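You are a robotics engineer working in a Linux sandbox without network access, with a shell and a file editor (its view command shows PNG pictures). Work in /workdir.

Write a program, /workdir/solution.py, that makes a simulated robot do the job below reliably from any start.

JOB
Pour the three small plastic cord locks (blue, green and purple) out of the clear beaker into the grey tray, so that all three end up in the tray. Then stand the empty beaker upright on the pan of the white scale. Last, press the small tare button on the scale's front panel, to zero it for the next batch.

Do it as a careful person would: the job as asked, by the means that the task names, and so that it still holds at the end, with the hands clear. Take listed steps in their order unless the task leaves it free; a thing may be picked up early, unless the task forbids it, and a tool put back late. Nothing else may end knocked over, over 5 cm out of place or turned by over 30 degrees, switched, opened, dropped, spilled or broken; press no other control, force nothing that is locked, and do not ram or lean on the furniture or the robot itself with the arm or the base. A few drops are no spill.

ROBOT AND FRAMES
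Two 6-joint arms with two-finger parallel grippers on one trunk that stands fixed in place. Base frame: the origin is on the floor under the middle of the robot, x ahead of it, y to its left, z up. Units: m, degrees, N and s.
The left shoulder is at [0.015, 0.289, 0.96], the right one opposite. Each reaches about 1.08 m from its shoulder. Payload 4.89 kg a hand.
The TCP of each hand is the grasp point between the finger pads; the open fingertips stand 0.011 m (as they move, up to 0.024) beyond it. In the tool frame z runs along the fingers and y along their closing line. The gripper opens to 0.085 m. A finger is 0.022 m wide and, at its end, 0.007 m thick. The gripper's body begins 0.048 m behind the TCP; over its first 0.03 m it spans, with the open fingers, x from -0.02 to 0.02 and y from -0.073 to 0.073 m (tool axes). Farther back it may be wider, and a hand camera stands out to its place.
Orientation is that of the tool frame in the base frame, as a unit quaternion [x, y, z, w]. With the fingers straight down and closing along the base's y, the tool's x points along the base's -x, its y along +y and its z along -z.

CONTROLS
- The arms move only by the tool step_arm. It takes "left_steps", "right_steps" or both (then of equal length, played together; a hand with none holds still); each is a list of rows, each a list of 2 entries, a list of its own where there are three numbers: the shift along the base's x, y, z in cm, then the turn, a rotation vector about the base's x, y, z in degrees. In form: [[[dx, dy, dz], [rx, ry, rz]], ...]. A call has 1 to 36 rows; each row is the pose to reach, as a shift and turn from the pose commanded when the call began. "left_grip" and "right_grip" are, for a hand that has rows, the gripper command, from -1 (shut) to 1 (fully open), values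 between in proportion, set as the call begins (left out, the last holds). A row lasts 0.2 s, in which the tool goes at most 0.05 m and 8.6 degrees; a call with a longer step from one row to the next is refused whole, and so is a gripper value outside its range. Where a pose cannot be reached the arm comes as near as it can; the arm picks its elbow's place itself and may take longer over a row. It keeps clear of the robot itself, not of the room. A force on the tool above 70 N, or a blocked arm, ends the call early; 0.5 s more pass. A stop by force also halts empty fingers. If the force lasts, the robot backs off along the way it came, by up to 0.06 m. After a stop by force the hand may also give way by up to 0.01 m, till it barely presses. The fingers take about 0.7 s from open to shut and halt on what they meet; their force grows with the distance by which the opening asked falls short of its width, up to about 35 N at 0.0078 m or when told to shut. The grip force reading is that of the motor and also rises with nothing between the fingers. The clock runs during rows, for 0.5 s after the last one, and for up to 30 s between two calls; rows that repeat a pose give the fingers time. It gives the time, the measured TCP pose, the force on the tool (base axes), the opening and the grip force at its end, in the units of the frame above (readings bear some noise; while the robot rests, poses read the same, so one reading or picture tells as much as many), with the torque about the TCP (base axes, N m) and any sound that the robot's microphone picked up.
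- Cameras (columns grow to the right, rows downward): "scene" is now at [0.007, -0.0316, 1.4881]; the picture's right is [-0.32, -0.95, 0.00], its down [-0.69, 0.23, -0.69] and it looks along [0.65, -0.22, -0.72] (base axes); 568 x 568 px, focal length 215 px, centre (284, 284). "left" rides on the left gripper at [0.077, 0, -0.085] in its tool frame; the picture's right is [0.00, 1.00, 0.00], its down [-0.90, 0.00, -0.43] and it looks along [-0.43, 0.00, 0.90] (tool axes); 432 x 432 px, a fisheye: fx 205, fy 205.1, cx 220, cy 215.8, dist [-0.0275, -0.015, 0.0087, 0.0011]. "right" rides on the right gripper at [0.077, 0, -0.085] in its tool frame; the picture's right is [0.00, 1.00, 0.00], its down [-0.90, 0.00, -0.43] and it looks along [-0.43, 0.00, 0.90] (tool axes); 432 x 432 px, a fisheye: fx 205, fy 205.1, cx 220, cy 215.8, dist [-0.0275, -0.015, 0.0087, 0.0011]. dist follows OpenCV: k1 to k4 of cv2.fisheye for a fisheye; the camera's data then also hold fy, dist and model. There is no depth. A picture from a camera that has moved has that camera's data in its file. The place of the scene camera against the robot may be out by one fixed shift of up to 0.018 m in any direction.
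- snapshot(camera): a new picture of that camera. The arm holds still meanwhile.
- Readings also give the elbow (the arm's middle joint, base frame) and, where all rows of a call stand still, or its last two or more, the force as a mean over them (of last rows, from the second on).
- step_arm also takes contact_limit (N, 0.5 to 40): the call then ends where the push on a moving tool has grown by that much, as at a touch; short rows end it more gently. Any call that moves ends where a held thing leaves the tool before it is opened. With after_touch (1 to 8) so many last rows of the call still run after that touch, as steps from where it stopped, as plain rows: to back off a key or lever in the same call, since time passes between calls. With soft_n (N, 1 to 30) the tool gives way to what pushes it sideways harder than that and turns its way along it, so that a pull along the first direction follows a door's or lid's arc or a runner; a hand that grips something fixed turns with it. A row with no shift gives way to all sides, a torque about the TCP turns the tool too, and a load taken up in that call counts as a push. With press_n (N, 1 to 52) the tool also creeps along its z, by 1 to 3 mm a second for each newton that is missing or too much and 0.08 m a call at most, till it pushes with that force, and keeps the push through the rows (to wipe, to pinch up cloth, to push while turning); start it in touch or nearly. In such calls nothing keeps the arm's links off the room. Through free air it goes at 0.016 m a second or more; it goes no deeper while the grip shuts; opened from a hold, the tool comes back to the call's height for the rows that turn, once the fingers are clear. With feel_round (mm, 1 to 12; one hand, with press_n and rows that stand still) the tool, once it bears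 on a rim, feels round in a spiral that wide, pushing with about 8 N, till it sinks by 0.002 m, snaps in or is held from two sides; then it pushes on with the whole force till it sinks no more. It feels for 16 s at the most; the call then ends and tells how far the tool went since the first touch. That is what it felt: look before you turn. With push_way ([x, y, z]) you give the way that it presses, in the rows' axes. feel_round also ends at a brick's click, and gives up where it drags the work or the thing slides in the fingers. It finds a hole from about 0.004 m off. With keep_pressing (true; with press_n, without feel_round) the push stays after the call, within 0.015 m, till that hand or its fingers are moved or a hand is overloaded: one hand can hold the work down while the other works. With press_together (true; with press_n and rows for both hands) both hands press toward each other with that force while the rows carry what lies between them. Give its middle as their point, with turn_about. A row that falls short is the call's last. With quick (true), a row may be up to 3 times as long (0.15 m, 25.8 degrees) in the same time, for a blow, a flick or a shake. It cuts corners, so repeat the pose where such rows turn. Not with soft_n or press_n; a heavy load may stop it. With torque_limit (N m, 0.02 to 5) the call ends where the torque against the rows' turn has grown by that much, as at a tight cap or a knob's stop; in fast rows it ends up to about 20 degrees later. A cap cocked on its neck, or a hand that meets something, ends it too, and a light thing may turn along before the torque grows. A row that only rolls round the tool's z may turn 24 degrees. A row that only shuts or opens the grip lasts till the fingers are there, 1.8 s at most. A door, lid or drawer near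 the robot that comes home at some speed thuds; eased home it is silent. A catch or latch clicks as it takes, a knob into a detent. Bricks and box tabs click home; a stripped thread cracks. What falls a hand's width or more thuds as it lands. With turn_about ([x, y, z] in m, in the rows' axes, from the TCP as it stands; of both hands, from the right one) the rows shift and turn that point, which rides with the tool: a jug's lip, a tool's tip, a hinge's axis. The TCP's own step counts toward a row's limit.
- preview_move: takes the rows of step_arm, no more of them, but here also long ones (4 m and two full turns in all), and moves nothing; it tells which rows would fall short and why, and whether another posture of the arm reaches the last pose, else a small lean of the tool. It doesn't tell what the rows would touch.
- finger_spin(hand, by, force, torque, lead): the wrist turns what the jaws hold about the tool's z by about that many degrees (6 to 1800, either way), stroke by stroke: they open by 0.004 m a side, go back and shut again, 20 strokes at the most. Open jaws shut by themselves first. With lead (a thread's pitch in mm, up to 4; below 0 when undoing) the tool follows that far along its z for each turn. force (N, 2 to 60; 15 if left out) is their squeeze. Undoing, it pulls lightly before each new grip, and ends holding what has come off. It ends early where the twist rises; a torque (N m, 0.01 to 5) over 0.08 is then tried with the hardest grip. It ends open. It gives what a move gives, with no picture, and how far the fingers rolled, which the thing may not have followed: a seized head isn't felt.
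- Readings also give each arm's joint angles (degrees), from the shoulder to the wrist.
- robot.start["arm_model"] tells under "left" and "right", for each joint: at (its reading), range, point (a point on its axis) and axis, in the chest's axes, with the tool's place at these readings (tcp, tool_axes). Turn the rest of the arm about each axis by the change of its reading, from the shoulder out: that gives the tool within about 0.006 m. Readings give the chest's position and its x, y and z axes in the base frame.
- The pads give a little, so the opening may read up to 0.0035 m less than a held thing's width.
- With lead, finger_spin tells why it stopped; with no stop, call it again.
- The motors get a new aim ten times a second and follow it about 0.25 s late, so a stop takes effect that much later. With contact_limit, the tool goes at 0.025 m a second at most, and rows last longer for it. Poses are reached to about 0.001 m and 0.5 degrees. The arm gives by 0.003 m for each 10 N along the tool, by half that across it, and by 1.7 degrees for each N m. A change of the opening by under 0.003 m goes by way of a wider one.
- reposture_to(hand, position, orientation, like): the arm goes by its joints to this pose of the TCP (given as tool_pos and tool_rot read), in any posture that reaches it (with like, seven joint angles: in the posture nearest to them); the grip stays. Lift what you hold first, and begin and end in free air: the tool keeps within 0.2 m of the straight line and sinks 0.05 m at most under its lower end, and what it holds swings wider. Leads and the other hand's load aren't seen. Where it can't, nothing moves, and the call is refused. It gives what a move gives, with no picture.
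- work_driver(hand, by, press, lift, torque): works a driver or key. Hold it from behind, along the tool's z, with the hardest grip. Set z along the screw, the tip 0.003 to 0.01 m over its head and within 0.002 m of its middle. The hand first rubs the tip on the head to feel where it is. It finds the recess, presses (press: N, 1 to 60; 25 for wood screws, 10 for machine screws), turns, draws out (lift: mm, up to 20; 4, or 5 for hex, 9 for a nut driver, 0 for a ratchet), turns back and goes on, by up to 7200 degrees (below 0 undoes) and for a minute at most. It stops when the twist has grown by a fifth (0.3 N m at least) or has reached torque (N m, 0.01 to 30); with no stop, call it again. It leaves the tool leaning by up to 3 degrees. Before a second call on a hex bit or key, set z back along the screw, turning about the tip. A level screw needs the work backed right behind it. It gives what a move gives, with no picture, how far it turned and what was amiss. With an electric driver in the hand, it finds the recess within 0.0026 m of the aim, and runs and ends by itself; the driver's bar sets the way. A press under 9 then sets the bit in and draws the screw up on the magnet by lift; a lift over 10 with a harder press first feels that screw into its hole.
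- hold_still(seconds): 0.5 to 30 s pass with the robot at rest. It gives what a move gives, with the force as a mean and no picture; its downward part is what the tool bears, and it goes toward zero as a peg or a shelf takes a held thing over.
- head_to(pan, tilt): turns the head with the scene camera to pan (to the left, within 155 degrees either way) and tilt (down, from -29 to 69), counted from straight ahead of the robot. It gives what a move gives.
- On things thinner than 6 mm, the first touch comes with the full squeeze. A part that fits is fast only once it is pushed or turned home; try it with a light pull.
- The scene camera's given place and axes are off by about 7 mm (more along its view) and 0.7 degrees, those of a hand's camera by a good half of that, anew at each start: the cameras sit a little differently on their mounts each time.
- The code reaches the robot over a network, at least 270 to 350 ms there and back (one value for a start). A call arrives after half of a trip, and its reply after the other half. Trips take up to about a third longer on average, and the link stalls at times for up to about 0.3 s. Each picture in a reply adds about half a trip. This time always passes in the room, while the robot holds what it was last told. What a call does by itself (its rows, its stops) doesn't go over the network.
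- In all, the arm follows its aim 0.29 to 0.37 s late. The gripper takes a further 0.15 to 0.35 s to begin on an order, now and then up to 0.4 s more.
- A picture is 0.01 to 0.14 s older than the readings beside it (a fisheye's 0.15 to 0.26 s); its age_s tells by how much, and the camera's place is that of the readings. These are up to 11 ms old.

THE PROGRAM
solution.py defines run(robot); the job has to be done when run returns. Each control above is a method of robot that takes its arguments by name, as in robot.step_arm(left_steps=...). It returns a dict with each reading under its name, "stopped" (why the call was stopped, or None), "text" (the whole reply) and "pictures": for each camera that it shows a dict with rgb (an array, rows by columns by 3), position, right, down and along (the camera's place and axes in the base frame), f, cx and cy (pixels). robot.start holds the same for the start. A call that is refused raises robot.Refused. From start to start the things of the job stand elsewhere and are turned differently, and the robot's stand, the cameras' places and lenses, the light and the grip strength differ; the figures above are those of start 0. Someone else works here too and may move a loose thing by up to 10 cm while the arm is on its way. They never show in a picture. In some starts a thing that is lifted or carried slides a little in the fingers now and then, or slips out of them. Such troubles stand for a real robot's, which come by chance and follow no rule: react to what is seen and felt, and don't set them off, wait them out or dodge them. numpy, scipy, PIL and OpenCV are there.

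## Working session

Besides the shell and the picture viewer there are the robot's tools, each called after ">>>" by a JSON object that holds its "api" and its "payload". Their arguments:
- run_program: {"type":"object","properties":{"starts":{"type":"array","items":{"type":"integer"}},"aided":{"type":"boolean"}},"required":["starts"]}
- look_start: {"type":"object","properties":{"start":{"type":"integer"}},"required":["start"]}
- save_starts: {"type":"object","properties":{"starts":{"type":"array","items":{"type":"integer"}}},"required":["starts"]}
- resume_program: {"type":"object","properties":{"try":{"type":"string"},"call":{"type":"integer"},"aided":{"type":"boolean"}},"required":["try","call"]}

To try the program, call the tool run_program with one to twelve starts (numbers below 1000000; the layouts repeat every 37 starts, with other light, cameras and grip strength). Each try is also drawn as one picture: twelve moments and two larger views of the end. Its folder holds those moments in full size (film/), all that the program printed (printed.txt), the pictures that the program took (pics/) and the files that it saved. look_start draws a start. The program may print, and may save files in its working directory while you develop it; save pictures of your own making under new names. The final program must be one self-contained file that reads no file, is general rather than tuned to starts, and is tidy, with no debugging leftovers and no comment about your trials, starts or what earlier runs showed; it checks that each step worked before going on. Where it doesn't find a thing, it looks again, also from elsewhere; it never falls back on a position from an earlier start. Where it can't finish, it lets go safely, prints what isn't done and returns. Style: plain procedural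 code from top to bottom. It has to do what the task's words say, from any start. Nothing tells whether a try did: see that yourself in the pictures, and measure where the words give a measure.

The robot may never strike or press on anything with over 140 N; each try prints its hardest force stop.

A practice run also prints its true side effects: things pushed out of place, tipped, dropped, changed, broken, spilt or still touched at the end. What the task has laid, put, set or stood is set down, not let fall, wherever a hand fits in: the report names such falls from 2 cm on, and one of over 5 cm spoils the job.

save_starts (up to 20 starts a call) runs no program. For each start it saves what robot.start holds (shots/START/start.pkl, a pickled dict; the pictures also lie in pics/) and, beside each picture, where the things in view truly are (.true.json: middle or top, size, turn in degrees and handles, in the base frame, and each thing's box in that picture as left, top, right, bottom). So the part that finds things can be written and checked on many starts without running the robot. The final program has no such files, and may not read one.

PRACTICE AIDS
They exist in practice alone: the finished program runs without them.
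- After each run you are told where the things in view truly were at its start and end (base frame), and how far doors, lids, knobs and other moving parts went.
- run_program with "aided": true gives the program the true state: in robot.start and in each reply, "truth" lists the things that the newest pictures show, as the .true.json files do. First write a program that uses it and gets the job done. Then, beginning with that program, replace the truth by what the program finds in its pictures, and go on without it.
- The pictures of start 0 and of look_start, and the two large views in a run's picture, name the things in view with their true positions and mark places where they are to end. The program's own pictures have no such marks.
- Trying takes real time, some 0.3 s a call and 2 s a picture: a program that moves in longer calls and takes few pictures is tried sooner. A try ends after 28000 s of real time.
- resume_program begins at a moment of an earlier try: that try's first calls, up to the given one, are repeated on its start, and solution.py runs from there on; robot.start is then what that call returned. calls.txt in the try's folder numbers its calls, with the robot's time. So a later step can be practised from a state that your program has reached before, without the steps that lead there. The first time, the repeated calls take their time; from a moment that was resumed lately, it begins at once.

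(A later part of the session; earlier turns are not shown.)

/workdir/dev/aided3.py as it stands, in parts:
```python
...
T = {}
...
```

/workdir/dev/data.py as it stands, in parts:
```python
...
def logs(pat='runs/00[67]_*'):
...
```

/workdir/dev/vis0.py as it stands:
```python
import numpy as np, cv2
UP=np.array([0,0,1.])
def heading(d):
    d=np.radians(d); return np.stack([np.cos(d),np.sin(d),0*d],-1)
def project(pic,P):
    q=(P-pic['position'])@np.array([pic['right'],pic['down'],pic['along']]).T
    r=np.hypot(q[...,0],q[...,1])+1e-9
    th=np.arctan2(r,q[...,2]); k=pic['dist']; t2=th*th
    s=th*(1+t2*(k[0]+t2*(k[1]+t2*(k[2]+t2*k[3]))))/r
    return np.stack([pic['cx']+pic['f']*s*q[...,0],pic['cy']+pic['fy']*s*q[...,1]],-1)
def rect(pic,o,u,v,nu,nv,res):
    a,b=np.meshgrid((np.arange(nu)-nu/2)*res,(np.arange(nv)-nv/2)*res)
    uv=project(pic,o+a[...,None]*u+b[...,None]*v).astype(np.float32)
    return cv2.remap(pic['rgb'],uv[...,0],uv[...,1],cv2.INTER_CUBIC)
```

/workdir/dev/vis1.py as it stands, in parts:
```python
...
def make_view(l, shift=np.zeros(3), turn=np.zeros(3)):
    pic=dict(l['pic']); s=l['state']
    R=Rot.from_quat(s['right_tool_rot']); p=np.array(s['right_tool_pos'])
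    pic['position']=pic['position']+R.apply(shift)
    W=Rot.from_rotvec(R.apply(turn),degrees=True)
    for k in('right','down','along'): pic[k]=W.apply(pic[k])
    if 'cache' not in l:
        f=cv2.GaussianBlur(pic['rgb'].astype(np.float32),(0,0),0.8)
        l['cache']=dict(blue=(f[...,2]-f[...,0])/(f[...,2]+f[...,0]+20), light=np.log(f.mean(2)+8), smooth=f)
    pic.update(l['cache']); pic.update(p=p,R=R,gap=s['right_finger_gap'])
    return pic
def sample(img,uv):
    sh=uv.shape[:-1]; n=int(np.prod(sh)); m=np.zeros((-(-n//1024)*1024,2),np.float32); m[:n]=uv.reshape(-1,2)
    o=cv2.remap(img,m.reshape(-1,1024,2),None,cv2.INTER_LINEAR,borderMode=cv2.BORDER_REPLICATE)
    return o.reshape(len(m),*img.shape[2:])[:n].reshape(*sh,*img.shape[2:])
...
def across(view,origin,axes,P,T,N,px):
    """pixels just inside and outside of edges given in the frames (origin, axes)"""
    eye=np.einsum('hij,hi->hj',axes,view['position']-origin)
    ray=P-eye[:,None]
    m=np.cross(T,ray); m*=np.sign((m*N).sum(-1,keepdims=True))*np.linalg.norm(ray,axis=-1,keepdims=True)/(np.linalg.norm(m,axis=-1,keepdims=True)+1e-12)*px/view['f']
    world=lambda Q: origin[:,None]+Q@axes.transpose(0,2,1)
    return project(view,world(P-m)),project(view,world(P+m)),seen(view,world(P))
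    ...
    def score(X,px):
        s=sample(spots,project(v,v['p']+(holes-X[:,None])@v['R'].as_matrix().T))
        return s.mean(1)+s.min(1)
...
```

View /workdir/pics/g.png

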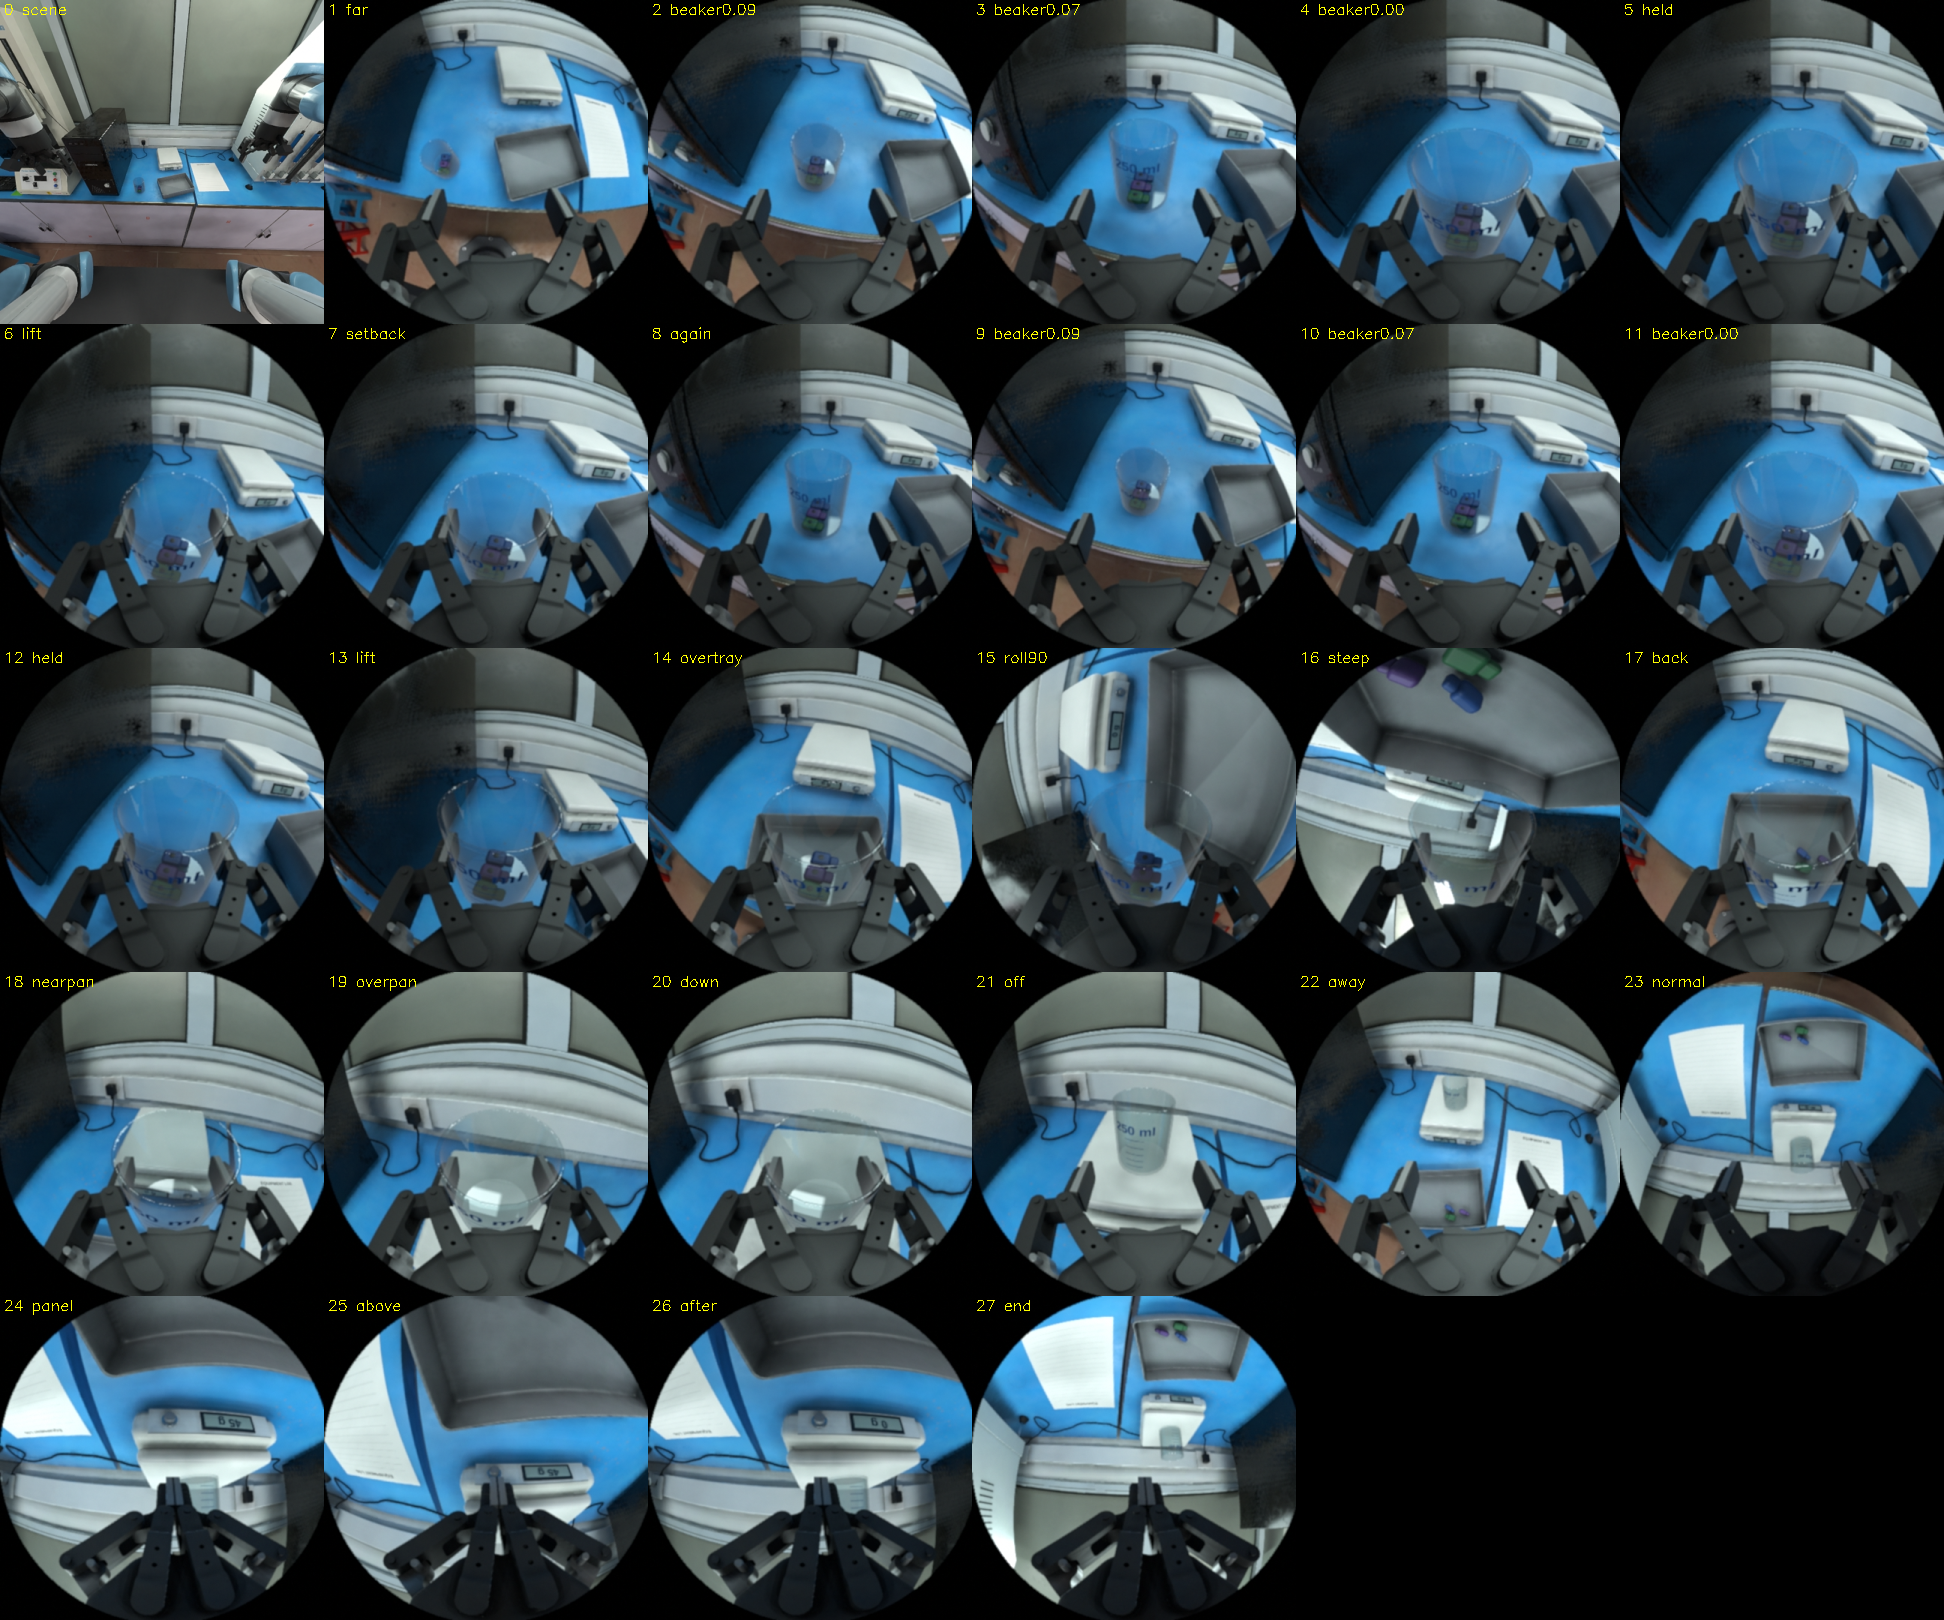

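```bash
cd /workdir/dev && cat > t4.py <<'E'
import sys,time,pickle,glob; sys.path.insert(0,'/workdir/dev')
from vis1 import *; from data import logs
C=pickle.load(open('calib.pkl','rb'))
ims=[]
for r in C:
    D=logs('runs/'+r)
    for tag in('far','away'):
        l=[l for l in D if l['tag']==tag][0]; v=make_view(l,C[r]); T=l['T']
        t=np.array(T['sample tray']['centre']); p=np.array(T['parts scale pan']['top']); b=np.array(D[0]['T']['beaker']['centre'])
        col=lambda P: np.round(sample(v['smooth'],project(v,np.array([P])))[0]).astype(int)
        if tag=='far': print(r.ljust(12),'tray',col([t[0],t[1],0.803]),'pan',col(p),'bench',col([b[0]+0.15,b[1]-0.06,0.8]),col([b[0],b[1]+0.09,0.8]))
        if tag=='far': ims.append(l['pic']['rgb'][...,::-1])
while len(ims)%6: ims.append(ims[0]*0)
cv2.imwrite('../pics/g.png',cv2.resize(np.vstack([np.hstack(ims[i:i+6]) for i in range(0,len(ims),6)]),None,fx=0.75,fy=0.75,interpolation=cv2.INTER_AREA))
E
python t4.py
```

```text
006_start0   tray [113 120 119] pan [169 173 163] bench [ 50 120 163] [ 49 128 173]
006_start1   tray [130 149 152] pan [200 218 215] bench [ 61 151 209] [ 52 157 219]
006_start14  tray [134 144 151] pan [205 212 212] bench [ 69 149 209] [ 49 140 200]
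006_start23  tray [111 131 140] pan [167 188 195] bench [ 51 125 186] [ 35 115 174]
006_start3   tray [119 122 121] pan [190 188 178] bench [ 65 130 173] [ 49 130 176]
006_start6   tray [147 166 169] pan [195 211 209] bench [ 62 148 207] [ 55 160 225]
007_start10  tray [126 140 145] pan [198 210 209] bench [ 66 145 204] [ 51 147 210]
007_start11  tray [139 157 160] pan [214 232 227] bench [ 74 163 222] [ 55 161 224]
007_start12  tray [135 152 157] pan [198 214 211] bench [ 73 155 211] [ 51 150 212]
007_start13  tray [116 133 137] pan [181 197 195] bench [ 68 143 196] [ 46 138 196]
007_start15  tray [109 118 116] pan [176 183 172] bench [ 51 120 162] [ 42 125 169]
007_start2   tray [144 163 176] pan [212 232 245] bench [ 71 161 236] [ 53 157 235]
007_start4   tray [107 119 118] pan [169 177 169] bench [ 53 123 166] [ 40 117 162]
007_start5   tray [117 126 124] pan [187 194 182] bench [ 58 132 178] [ 45 131 177]
007_start7   tray [104 114 114] pan [163 171 163] bench [ 48 113 155] [ 38 113 157]
007_start8   tray [120 129 129] pan [187 194 185] bench [ 67 135 180] [ 46 129 178]
007_start9   tray [119 131 134] pan [183 195 190] bench [ 62 140 192] [ 50 144 200]
```

View /workdir/pics/g.png

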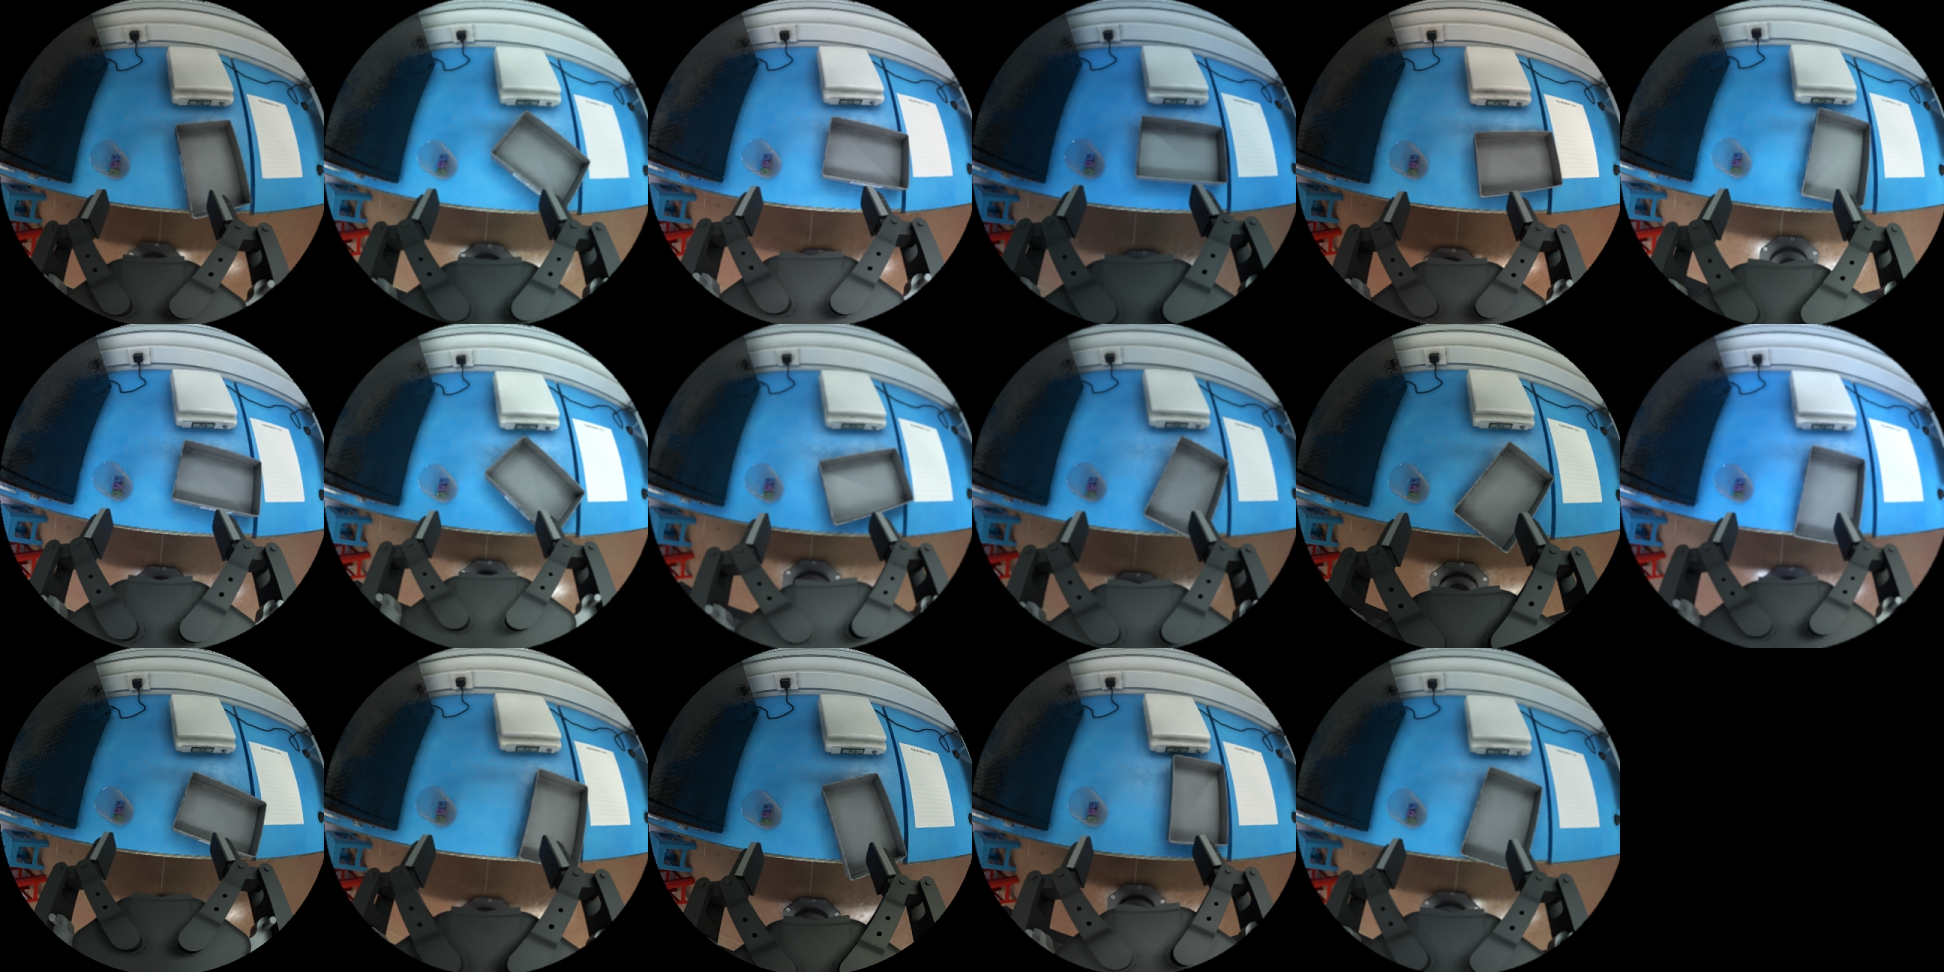

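```bash
cd /workdir/dev && cat > see.py <<'E'
import itertools

import cv2
import numpy as np
from scipy.spatial.transform import Rotation as Rot

UP = np.array([0.0, 0.0, 1.0])
BENCH = 0.8
CUP_RADIUS, CUP_HEIGHT = 0.035, 0.09
TRAY_SIZE = (0.22, 0.15, 0.045)
SCALE_SIZE = (0.25, 0.185, 0.055)
PAN_HEIGHT = 0.064
LINK_HOLES = np.array([[0.018, side * y, z] for side in (-1, 1) for y, z in ((0.0292, -0.057), (0.0238, -0.0635))])


def heading(degrees):
    angle = np.radians(degrees)
    return np.stack([np.cos(angle), np.sin(angle), 0 * angle], -1)


def ramp(value, zero, one):
    return np.clip((value - zero) / (one - zero), 0, 1)


def make_view(picture, tcp, turn, gap, shift):
    rgb = cv2.GaussianBlur(picture["rgb"].astype(np.float32), (0, 0), 0.8)
    blue = (rgb[..., 2] - rgb[..., 0]) / (rgb[..., 2] + rgb[..., 0] + 20)
    bench = rgb[..., 2][blue > 0.3]
    level = rgb.mean(2) / (np.percentile(bench, 75) if bench.size > 1000 else 190)
    neutral = ramp(blue, 0.42, 0.15) * ramp(blue, -0.2, -0.05)
    return dict(picture, position=picture["position"] + turn.apply(shift), tcp=tcp, turn=turn, gap=gap,
                rgb=rgb, pale=-blue, light=np.log(rgb.mean(2) + 8), neutral=neutral,
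                grey=neutral * ramp(level, 1.0, 0.8) * ramp(level, 0.08, 0.18),
                white=neutral * ramp(level, 0.65, 0.85))


def project(view, points):
    q = (points - view["position"]) @ np.array([view["right"], view["down"], view["along"]]).T
    radius = np.hypot(q[..., 0], q[..., 1]) + 1e-9
    angle = np.arctan2(radius, q[..., 2])
    scale = angle * np.polyval([*view["dist"][::-1], 1], angle * angle) / radius
    return np.stack([view["cx"] + view["f"] * scale * q[..., 0], view["cy"] + view["fy"] * scale * q[..., 1]], -1)


def sample(view, layer, points):
    pixels = project(view, points).reshape(-1, 2).astype(np.float32)
    padded = np.pad(pixels, ((0, -len(pixels) % 1024), (0, 0))).reshape(-1, 1024, 2)
    values = cv2.remap(view[layer], padded, None, cv2.INTER_LINEAR, borderMode=cv2.BORDER_REPLICATE)
    depth = view[layer].shape[2:]
    return values.reshape(-1, *depth)[:len(pixels)].reshape(points.shape[:-1] + depth)


def in_sight(view, points):
    eye = view["turn"].inv().apply(view["position"] - view["tcp"])
    ray = (points - view["position"]) @ view["turn"].as_matrix()
    clear = (points - view["position"]) @ view["along"] > 0.51 * np.linalg.norm(ray, axis=-1)
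    half = view["gap"] / 2
    tip = 0.013 + 0.014 * np.sqrt(max(0, 1 - view["gap"] / 0.086))
    for face in (0.012, -0.012):
        reach = (face - eye[0]) / np.minimum(ray[..., 0], -1e-6)
        y, z = np.abs(eye[1] + reach * ray[..., 1]), eye[2] + reach * ray[..., 2]
        finger = (z < tip) & (y > half - 0.002 + 0.7 * np.minimum(0, z + 0.02)) & (y < half + 0.012 - 1.5 * np.minimum(0, z))
        clear &= ~((reach < 1) & (finger | (z < -0.044)))
    return clear


def section(length, width, corner, count):
    angles = np.arange(721) * 0.5 + 0.25
    ring = np.sign(heading(angles)) * [length / 2 - corner, width / 2 - corner, 0] + heading(angles) * corner
    way = np.append(0, np.cumsum(np.linalg.norm(np.diff(ring, axis=0), axis=1)))
    even = np.linspace(0, way[-1], count, endpoint=False)
    points = np.stack([np.interp(even, way, ring[:, k]) for k in range(3)], 1)
    return points, heading(np.interp(even, way, angles)), ring[:-1:10]


def frames(places, height=BENCH):
    ahead = heading(places[:, 2])
    origins = np.column_stack([places[:, :2], np.full(len(places), height)])
    return origins, np.stack([ahead, np.cross(UP, ahead), np.broadcast_to(UP, ahead.shape)], -1)


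def silhouette(view, origins, axes, shape, height, rungs):
    points, normals, ring = shape
    eye = np.einsum("hij,hi->hj", axes, view["position"] - origins)
    facing = eye @ normals.T > (points * normals).sum(1)
    rays = ring[:, :2] - eye[:, None, :2]
    bearing = np.arctan2(eye[:, 1:2] * rays[..., 0] - eye[:, :1] * rays[..., 1], -(rays * eye[:, None, :2]).sum(-1))
    flanks = ring[np.stack([bearing.argmin(1), bearing.argmax(1)], 1)]
    flanks = (flanks[:, :, None] + np.outer((np.arange(rungs) + 0.5) * height / rungs, UP)).reshape(len(eye), -1, 3)
    rims = np.vstack([points, points + UP * height])
    edge = np.concatenate([np.broadcast_to(rims, (len(eye), *rims.shape)), flanks], 1)
    tangents = np.vstack([np.cross(UP, normals)] * 2 + [UP] * 2 * rungs)
    used = np.hstack([facing ^ (eye[:, 2:] < 0), facing ^ (eye[:, 2:] > height), np.repeat(facing.any(1)[:, None], 2 * rungs, 1)])
    return edge, tangents, edge - UP * height / 2, used


def straddle(view, origins, axes, edge, tangents, outward, pixels):
    eye = np.einsum("hij,hi->hj", axes, view["position"] - origins)
    rays = edge - eye[:, None]
    side = np.cross(tangents, rays)
    side *= np.sign((side * outward).sum(-1, keepdims=True)) / (np.linalg.norm(side, axis=-1, keepdims=True) + 1e-12)
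    side *= np.linalg.norm(rays, axis=-1, keepdims=True) * pixels / view["f"]
    back = axes.transpose(0, 2, 1)
    return origins[:, None] + edge @ back, side @ back


def contrast(view, layer, full, origins, axes, edges, pixels):
    points, side = straddle(view, origins, axes, *edges[:3], pixels)
    seen = in_sight(view, points)
    step = np.tanh((sample(view, layer, points - side) - sample(view, layer, points + side)) / full)
    return (step * seen * edges[3]).sum(1) / ((0.4 + 0.6 * seen) * edges[3]).sum(1)


def grid(*axes):
    return np.stack(np.meshgrid(*axes), -1).reshape(-1, len(axes))


def search(score, guesses, step, widths=(4, 3, 2, 1.5), keep=4):
    rough = np.concatenate([score(part, widths[0]) for part in np.array_split(guesses, len(guesses) // 1000 + 1)])
    moves = grid(*[(0, -1, 1) if size else (0,) for size in step]) * step
    found = []
    for _ in range(keep):
        best = guesses[rough.argmax()]
        rough[(np.abs(guesses - best) <= 3 * np.array(step)).all(1)] = -9
        for level, pixels in enumerate(widths):
            for _ in range(6):
                scores = score(best + moves / 2 ** level, pixels)
                best = best + moves[scores.argmax()] / 2 ** level
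                if scores.argmax() == 0:
                    break
        found.append((scores.max(), best))
    return max(found, key=lambda item: item[0])


CUP_SHAPE = section(2 * CUP_RADIUS, 2 * CUP_RADIUS, CUP_RADIUS, 32)
TRAY_SHAPE = section(*TRAY_SIZE[:2], 0.004, 48)
SCALE_SHAPE = section(*SCALE_SIZE[:2], 0.015, 48)


def cup_score(view, places, pixels):
    place = frames(places)
    return contrast(view, "pale", 0.1, *place, silhouette(view, *place, CUP_SHAPE, CUP_HEIGHT, 10), pixels)


def tray_score(view, places, pixels):
    place = frames(places)
    return contrast(view, "grey", 0.7, *place, silhouette(view, *place, TRAY_SHAPE, TRAY_SIZE[2], 3), pixels)


def display_edges(inset, sign, w=0.033, h=0.0115, x=-0.128, yc=0.0135):
    rows = []
    for side in (-1, 1):
        rows += [([x, yc + t * (w - inset), 0.023 + side * (h - inset)], [0, 1, 0], [0, 0, side * sign]) for t in np.linspace(-0.85, 0.85, 6)]
        rows += [([x, yc + side * (w - inset), 0.023 + t * (h - inset)], [0, 0, 1], [0, side * sign, 0]) for t in np.linspace(-0.6, 0.6, 4)]
    return (*np.array(rows, float).transpose(1, 0, 2), np.ones(len(rows)))


def scale_score(view, places, pixels):
    place = frames(places)
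    body = contrast(view, "neutral", 0.7, *place, silhouette(view, *place, SCALE_SHAPE, SCALE_SIZE[2], 3), pixels)
    e = display_edges(0, -1)
    return 0.7 * body + 0.3 * contrast(view, "light", 0.5, *place, (*e[:3], np.ones((1, len(e[0])))), min(pixels, 2))
E
cat > t5.py <<'E'
import sys,time,pickle,glob; sys.path.insert(0,'/workdir/dev')
from see import *; from data import logs
C=pickle.load(open('calib.pkl','rb'))
def V(l,sh): 
    s=l['state']; return make_view(l['pic'],np.array(s['right_tool_pos']),Rot.from_quat(s['right_tool_rot']),s['right_finger_gap'],sh)
if __name__=='__main__':
  tag=sys.argv[1]
  for r in C:
    D=logs('runs/'+r)
    l=[l for l in D if l['tag']==tag][0]; v=V(l,C[r]); T=l['T']
    t=np.array(T['sample tray']['centre'][:2]+[T['sample tray']['yaw']]); p=np.array(T['parts scale pan']['top'][:2]+[8.]); b=np.array(T['beaker']['centre'][:2]+[0])
    p[:2]-=heading(8.)[:2]*0.005
    o=r.ljust(12)
    t0=time.process_time()
    s,x=search(lambda X,px:cup_score(v,X,px),grid(np.arange(0.4,1.0,0.01),np.arange(-0.4,0.4,0.01),[0]),[0.004,0.004,0]); o+=f" cup {s:.2f} {np.round((x-b)[:2]*1e3)} {time.process_time()-t0:.1f}s"
    t0=time.process_time()
    G=grid(np.arange(0.4,1.1,0.02),np.arange(-0.45,0.4,0.02),np.arange(0,180,15)); G=G[sample(v,'grey',frames(G)[0])>0.5]
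    s,x=search(lambda X,px:tray_score(v,X,px),G,[0.008,0.008,5],(7,4,2.5,1.5)); o+=f" tray {s:.2f} {np.round((x-t)[:2]*1e3)} {(x[2]-t[2]+90)%180-90:.1f} {time.process_time()-t0:.1f}s"
    t0=time.process_time()
    G=grid(np.arange(0.5,1.2,0.02),np.arange(-0.45,0.4,0.02),np.arange(-60,61,12)); G=G[sample(v,'white',frames(G,0.864)[0])>0.5]
    s,x=search(lambda X,px:scale_score(v,X,px),G,[0.008,0.008,4],(6,4,2.5,1.5),8); o+=f" scale {s:.2f} {np.round((x-p)[:2]*1e3)} {(x[2]-p[2]):.1f} {time.process_time()-t0:.1f}s"
    print(o)
E
python t5.py far
```

```text
006_start0   cup 0.83 [-1.  3.] 0.2s tray 0.63 [0. 3.] -0.9 0.1s scale 0.55 [-0.  7.] 0.0 0.3s
006_start1   cup 0.85 [-1.  1.] 0.1s tray 0.65 [-1.  1.] -0.4 0.2s scale 0.55 [1. 2.] -0.5 0.3s
006_start14  cup 0.84 [-1. -1.] 0.1s tray 0.71 [2. 1.] 0.4 0.2s scale 0.55 [3. 3.] 0.0 0.3s
006_start23  cup 0.81 [-3. -0.] 0.1s tray 0.68 [0. 0.] 1.0 0.2s scale 0.54 [-0.  4.] 0.0 0.2s
006_start3   cup 0.83 [1. 3.] 0.1s tray 0.69 [2. 2.] -0.2 0.2s scale 0.51 [4. 5.] -0.5 0.2s
006_start6   cup 0.84 [0. 2.] 0.1s tray 0.68 [0. 2.] 0.9 0.1s scale 0.56 [3. 3.] -0.5 0.3s
007_start10  cup 0.81 [ 2. -1.] 0.1s tray 0.68 [1. 0.] -0.5 0.2s scale 0.56 [ 4. -3.] -1.0 0.3s
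007_start11  cup 0.83 [0. 1.] 0.1s tray 0.65 [2. 0.] 0.0 0.1s scale 0.55 [4. 2.] 0.0 0.3s
007_start12  cup 0.81 [-0.  1.] 0.1s tray 0.67 [ 0. -1.] -0.5 0.1s scale 0.54 [2. 2.] -0.5 0.3s
007_start13  cup 0.81 [2. 1.] 0.1s tray 0.65 [4. 0.] 0.1 0.2s scale 0.52 [9. 1.] 0.0 0.3s
007_start15  cup 0.85 [-1.  1.] 0.1s tray 0.70 [-1.  2.] 0.2 0.1s scale 0.55 [-0.  2.] -0.5 0.3s
007_start2   cup 0.83 [1. 4.] 0.1s tray 0.53 [-3.  3.] 0.5 0.2s scale 0.53 [4. 4.] -0.5 0.3s
007_start4   cup 0.87 [0. 0.] 0.1s tray 0.68 [2. 1.] 0.4 0.2s scale 0.56 [3. 1.] -0.5 0.3s
007_start5   cup 0.81 [-1. -0.] 0.1s tray 0.56 [-3. -3.] 0.4 0.2s scale 0.55 [2. 1.] -0.5 0.2s
007_start7   cup 0.85 [-1. -1.] 0.2s tray 0.62 [ 0. -2.] -1.0 0.2s scale 0.56 [3. 1.] 0.0 0.4s
007_start8   cup 0.84 [0. 1.] 0.1s tray 0.60 [ 3. -1.] -0.5 0.1s scale 0.51 [7. 3.] 0.0 0.3s
007_start9   cup 0.81 [-2.  2.] 0.1s tray 0.66 [-3.  4.] -0.4 0.2s scale 0.54 [-2.  3.] -0.5 0.3s
```

```bash
cd /workdir/dev && cat > t6.py <<'E'
from t5 import *
from collections import defaultdict
R=defaultdict(list)
for r in C:
    D=logs('runs/'+r)
    for l in D:
        if l['tag'] not in('far','beaker0.09','beaker0.07','beaker0.00','lift','overtray','roll90','back','nearpan','overpan','away','normal','end'): continue
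        v=V(l,C[r]); T=l['T']
        t=np.array(T['sample tray']['centre'][:2]+[T['sample tray']['yaw']]); p=np.array(T['parts scale pan']['top'][:2]+[8.]); b=np.array(T['beaker']['centre'][:2]+[0])
        p[:2]-=heading(8.)[:2]*0.005
        G1=grid(np.arange(0.4,1.0,0.01),np.arange(-0.4,0.4,0.01),[0])
        G2=grid(np.arange(0.4,1.1,0.02),np.arange(-0.45,0.4,0.02),np.arange(0,180,15)); G2=G2[sample(v,'grey',frames(G2)[0])>0.5]
        G3=grid(np.arange(0.5,1.2,0.02),np.arange(-0.45,0.4,0.02),np.arange(-60,61,12)); G3=G3[sample(v,'white',frames(G3,0.864)[0])>0.5]
        for name,f,G,tr,st,w,k in(('cup',cup_score,G1,b,[0.004,0.004,0],(4,3,2,1.5),4),('tray',tray_score,G2,t,[0.008,0.008,5],(7,4,2.5,1.5),4),('scale',scale_score,G3,p,[0.008,0.008,4],(6,4,2.5,1.5),6)):
            if name=='cup' and not l['tag'].startswith(('far','beaker','away')): continue
            s,x=search(lambda X,px:f(v,X,px),G,st,w,k)
            Gf=G[np.linalg.norm((G-tr)[:,:2],axis=1)>(0.05 if name=='cup' else 0.13)]
            sf,xf=search(lambda X,px:f(v,X,px),Gf,st,w,k)
            if np.linalg.norm((xf-tr)[:2])<0.02: sf=0
            R[name,l['tag']].append([s,sf,np.linalg.norm((x-tr)[:2])*1e3,abs((x[2]-tr[2]+90)%180-90)])
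for k in sorted(R):
    a=np.array(R[k]); print(k,'score %.2f..%.2f false %.2f..%.2f err med %.1f max %.1f yaw max %.1f'%(a[:,0].min(),a[:,0].max(),a[:,1].min(),a[:,1].max(),np.median(a[:,2]),a[:,2].max(),a[:,3].max()))
E
time python t6.py
```

```text
('cup', 'away') score 0.42..0.74 false 0.42..0.74 err med 292.0 max 560.5 yaw max 0.0
('cup', 'beaker0.00') score 0.40..0.55 false 0.28..0.40 err med 1.1 max 1.8 yaw max 0.0
('cup', 'beaker0.07') score 0.58..0.71 false 0.36..0.54 err med 1.4 max 3.4 yaw max 0.0
('cup', 'beaker0.09') score 0.74..0.82 false 0.33..0.53 err med 1.5 max 2.7 yaw max 0.0
('cup', 'far') score 0.81..0.87 false 0.49..0.62 err med 1.8 max 3.6 yaw max 0.0
('scale', 'away') score 0.33..0.54 false 0.33..0.54 err med 337.5 max 346.1 yaw max 5.5
('scale', 'back') score 0.43..0.51 false 0.26..0.33 err med 2.9 max 6.2 yaw max 1.0
('scale', 'beaker0.00') score 0.22..0.33 false 0.13..0.26 err med 7.8 max 461.5 yaw max 87.5
('scale', 'beaker0.07') score 0.24..0.34 false 0.14..0.25 err med 6.7 max 25.0 yaw max 7.0
('scale', 'beaker0.09') score 0.38..0.45 false 0.15..0.28 err med 7.3 max 18.6 yaw max 3.5
('scale', 'end') score 0.24..0.55 false 0.23..0.32 err med 350.4 max 369.5 yaw max 7.0
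('scale', 'far') score 0.51..0.56 false 0.39..0.44 err med 4.0 max 9.0 yaw max 1.0
('scale', 'lift') score 0.33..0.45 false 0.14..0.19 err med 8.2 max 17.9 yaw max 3.5
('scale', 'nearpan') score 0.25..0.37 false 0.15..0.28 err med 12.3 max 44.6 yaw max 3.5
('scale', 'normal') score 0.25..0.42 false 0.24..0.42 err med 342.3 max 358.9 yaw max 8.0
('scale', 'overpan') score 0.20..0.25 false 0.11..0.25 err med 11.8 max 388.9 yaw max 84.0
('scale', 'overtray') score 0.41..0.51 false 0.24..0.32 err med 2.6 max 5.6 yaw max 1.0
('scale', 'roll90') score 0.28..0.40 false 0.11..0.23 err med 7.0 max 14.5 yaw max 4.5
('tray', 'away') score 0.42..0.74 false 0.25..0.47 err med 2.8 max 11.0 yaw max 4.1
('tray', 'back') score 0.45..0.57 false 0.24..0.45 err med 2.2 max 4.2 yaw max 1.0
('tray', 'beaker0.00') score 0.23..0.41 false 0.23..0.41 err med 421.3 max 624.0 yaw max 86.0
('tray', 'beaker0.07') score 0.27..0.43 false 0.20..0.37 err med 85.2 max 622.8 yaw max 89.2
('tray', 'beaker0.09') score 0.31..0.51 false 0.22..0.43 err med 5.7 max 57.3 yaw max 89.8
('tray', 'end') score 0.44..0.76 false 0.23..0.43 err med 4.0 max 9.2 yaw max 1.1
('tray', 'far') score 0.53..0.71 false 0.32..0.49 err med 2.2 max 5.0 yaw max 1.0
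('tray', 'lift') score 0.21..0.39 false 0.14..0.36 err med 8.6 max 607.4 yaw max 87.9
('tray', 'nearpan') score 0.11..0.35 false 0.10..0.35 err med 271.5 max 422.4 yaw max 89.0
('tray', 'normal') score 0.44..0.80 false 0.25..0.46 err med 4.0 max 5.1 yaw max 1.0
('tray', 'overpan') score 0.23..0.38 false 0.23..0.38 err med 414.7 max 461.6 yaw max 86.8
('tray', 'overtray') score 0.26..0.47 false 0.19..0.45 err med 2.2 max 115.7 yaw max 83.0
('tray', 'roll90') score 0.24..0.62 false 0.16..0.31 err med 2.2 max 543.4 yaw max 84.2
real	3m35.687s
user	3m25.767s
sys	0m10.851s
```

```bash
cd /workdir/dev && cat > draw.py <<'E'
from see import *
def draw(v,im,x,shape,h,col,base=BENCH):
    pl=frames(np.array([x],float),base); e=silhouette(v,*pl,shape,h,4)
    P=pl[0][0]+e[0][0]@pl[1][0].T; ok=in_sight(v,P)
    for (a,b),u,k in zip(project(v,P),e[3][0],ok):
        if u: cv2.circle(im,(int(round(a)),int(round(b))),1,col if k else (90,90,90),-1)
def sheet(ims,cols,sc=1,out='/workdir/pics/g.png'):
    ims=list(ims)
    while len(ims)%cols: ims.append(ims[0]*0)
    cv2.imwrite(out,cv2.resize(np.vstack([np.hstack(ims[i:i+cols]) for i in range(0,len(ims),cols)]),None,fx=sc,fy=sc,interpolation=cv2.INTER_AREA))
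E
cat > t7.py <<'E'
from t5 import *
from draw import *
ims=[]
for r in list(C)[1::6]:
    D=logs('runs/'+r)
    for l in D:
        if l['tag'] not in('far','overtray','roll90','away'): continue
        v=V(l,C[r]); T=l['T']; im=np.ascontiguousarray(l['pic']['rgb'][...,::-1])
        t=np.array(T['sample tray']['centre'][:2]+[T['sample tray']['yaw']]); p=np.array(T['parts scale pan']['top'][:2]+[8.]); b=np.array(T['beaker']['centre'][:2]+[0])
        G1=grid(np.arange(0.4,1.0,0.01),np.arange(-0.4,0.4,0.01),[0])
        G2=grid(np.arange(0.4,1.1,0.02),np.arange(-0.45,0.4,0.02),np.arange(0,180,15)); G2=G2[sample(v,'grey',frames(G2)[0])>0.5]
        G3=grid(np.arange(0.5,1.2,0.02),np.arange(-0.45,0.4,0.02),np.arange(-60,61,12)); G3=G3[sample(v,'white',frames(G3,0.864)[0])>0.5]
        for name,f,G,tr,st,w,k,sh,h,col in(('cup',cup_score,G1,b,[0.004,0.004,0],(4,3,2,1.5),4,CUP_SHAPE,0.09,(0,0,255)),('tray',tray_score,G2,t,[0.008,0.008,5],(7,4,2.5,1.5),4,TRAY_SHAPE,0.045,(0,255,0)),('scale',scale_score,G3,p,[0.008,0.008,4],(6,4,2.5,1.5),6,SCALE_SHAPE,0.055,(255,0,255))):
            Gf=G[np.linalg.norm((G-tr)[:,:2],axis=1)>(0.05 if name=='cup' else 0.13)]
            sf,xf=search(lambda X,px:f(v,X,px),Gf,st,w,k)
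            draw(v,im,xf,sh,h,col)
        ims.append(im)
        if r==list(C)[1]: ims.append((np.dstack([v['neutral'],v['grey'],v['white']])*255).astype(np.uint8))
sheet(ims,4)
E
python t7.py
```

```text
(no output)
```

View /workdir/pics/g.png

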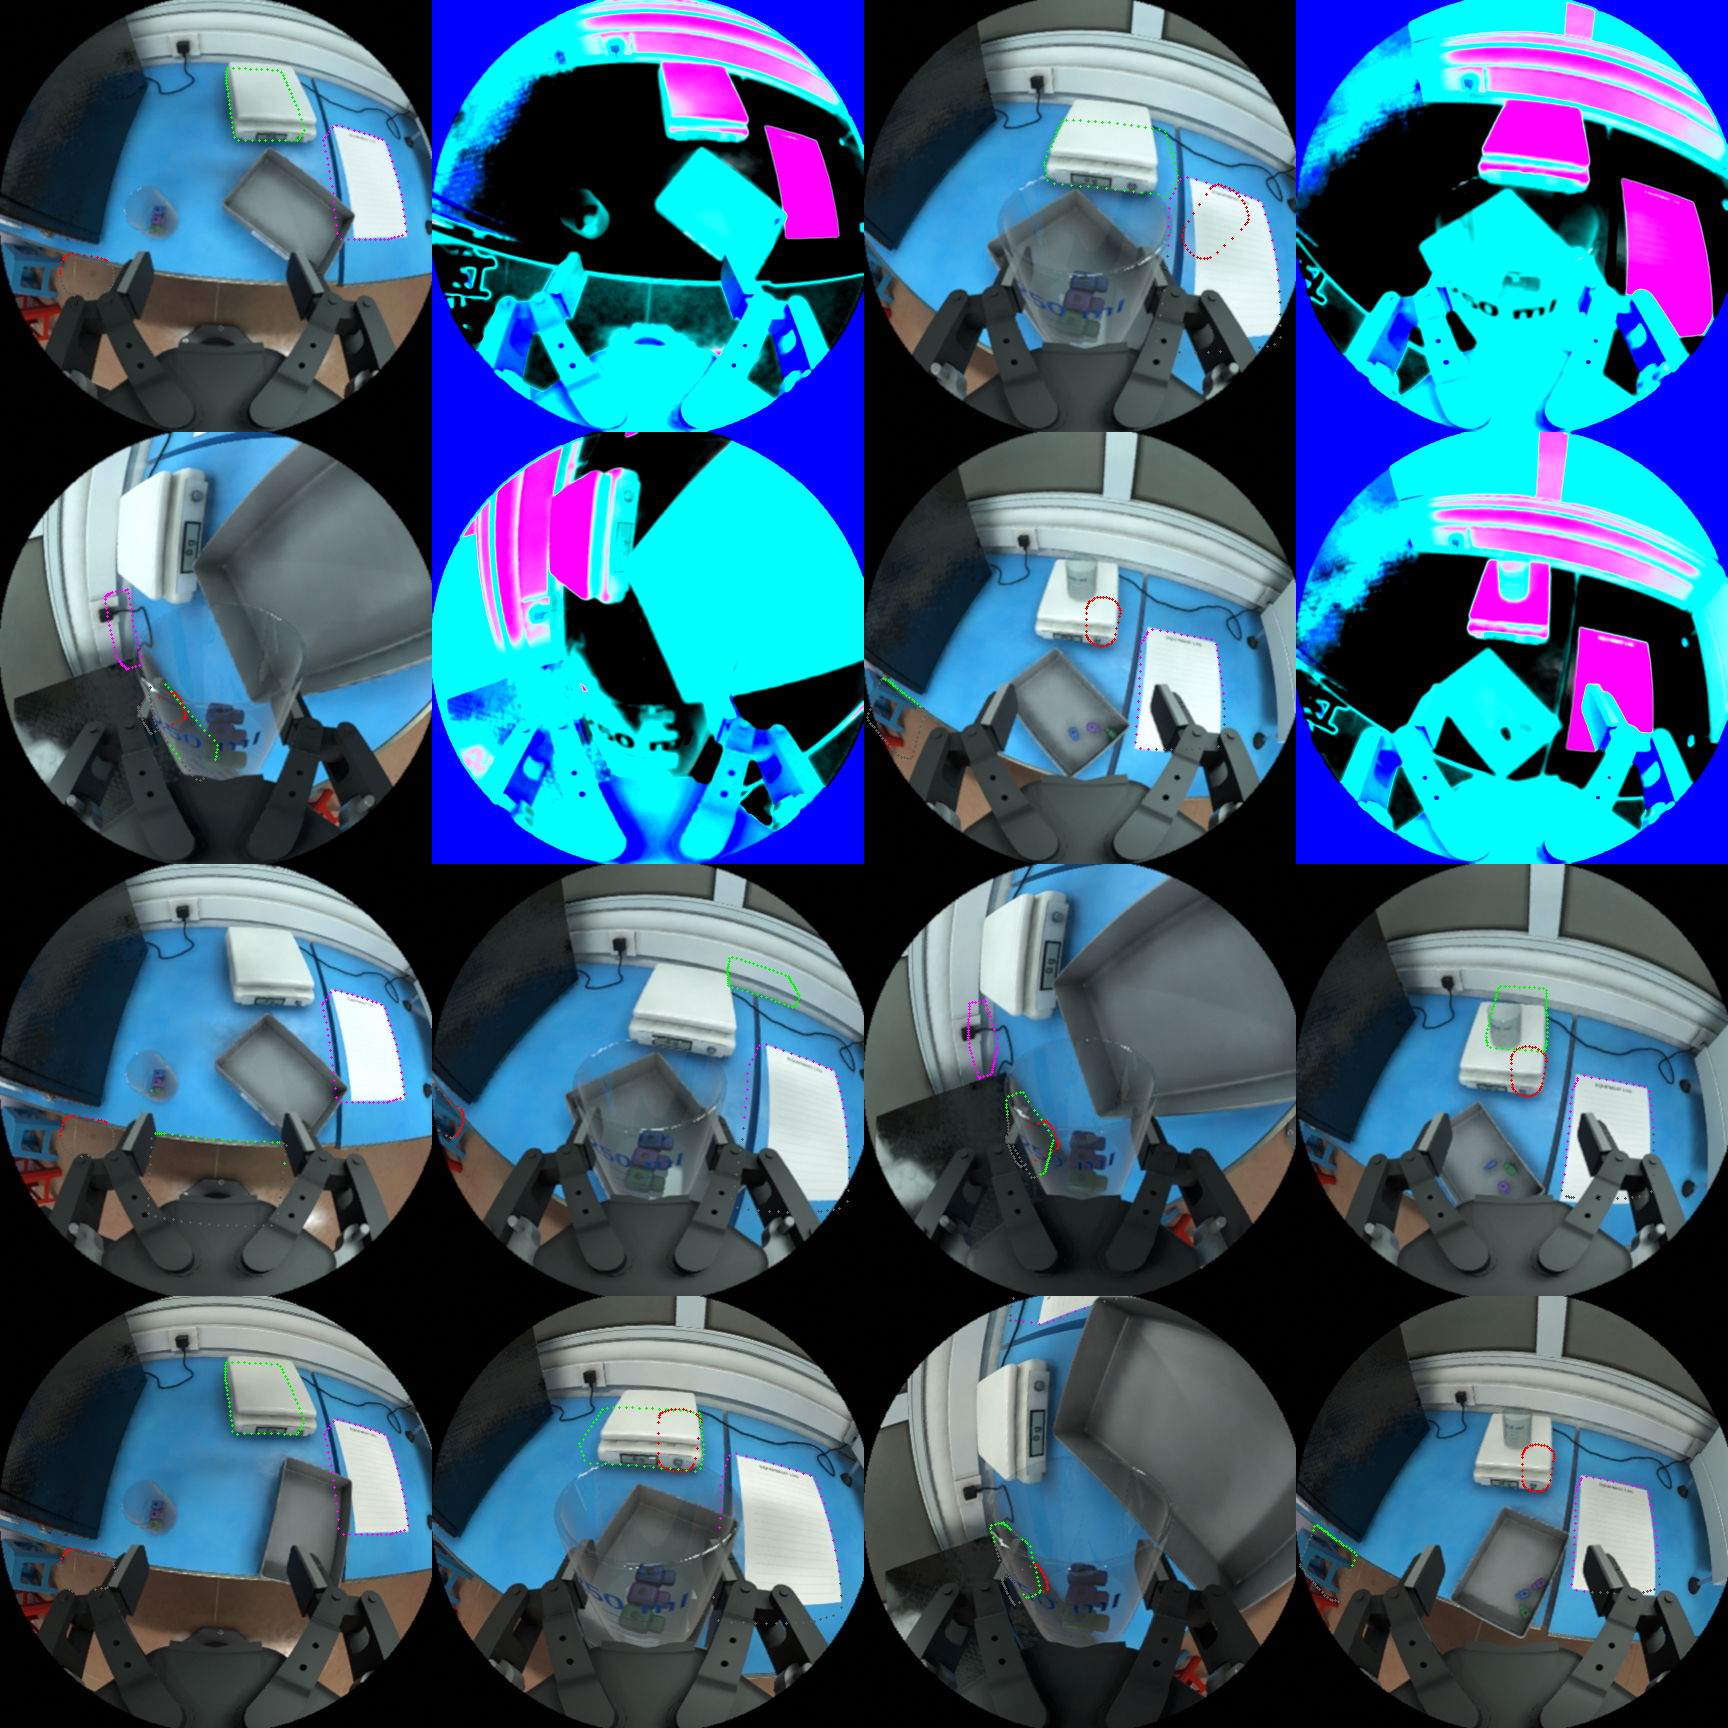

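```bash
cd /workdir/dev && cat > t8.py <<'E'
from t5 import *
import matplotlib; matplotlib.use('Agg'); import matplotlib.pyplot as plt
fig,ax=plt.subplots(3,4,figsize=(18,12))
for k,r in enumerate(list(C)[1::4]):
    D=logs('runs/'+r)
    for j,tags in enumerate([('far','beaker0.09','beaker0.07','off','away'),('held','lift','overpan','down')]):
      A=[];B=[];K=[]
      for l in D:
        if l['tag'] not in tags or l['T']['beaker']['tilt']>1: continue
        v=V(l,C[r]); c=np.array(l['T']['beaker']['centre'])
        pl=frames(np.array([[c[0],c[1],0]]),c[2]-0.045); e=silhouette(v,*pl,section(0.07,0.07,0.035,64),0.09,16)
        P,S=straddle(v,*pl,*e[:3],4); ok=in_sight(v,P)&e[3]
        bb=np.percentile(v['rgb'][...,2][v['pale']<-0.3],75)
        A.append(sample(v,'rgb',P-S)[ok]/bb);B.append(sample(v,'rgb',P+S)[ok]/bb);K.append(np.nonzero(ok[0])[0])
      A=np.vstack(A);B=np.vstack(B);K=np.concatenate(K)
      for ch in range(3):
        a=ax[ch,j*2]; m=K>=128; a.plot(B[m,ch],A[m,ch]-B[m,ch],'.',ms=3); a.set_ylim(-.4,.4); a.grid(True); a.set_title(f'flank ch{ch} {tags[0]}')
        a=ax[ch,j*2+1]; m=(K<128)&(K>=64); a.plot(B[m,ch],A[m,ch]-B[m,ch],'.',ms=3); a.set_ylim(-.4,.4); a.grid(True); a.set_title('rim')
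plt.tight_layout(); plt.savefig('../pics/g.png',dpi=80)
E
python t8.py
```

```text
Traceback (most recent call last):
  File "/workdir/dev/t8.py", line 2, in <module>
    import matplotlib; matplotlib.use('Agg'); import matplotlib.pyplot as plt
    ^^^^^^^^^^^^^^^^^
ModuleNotFoundError: No module named 'matplotlib'
```

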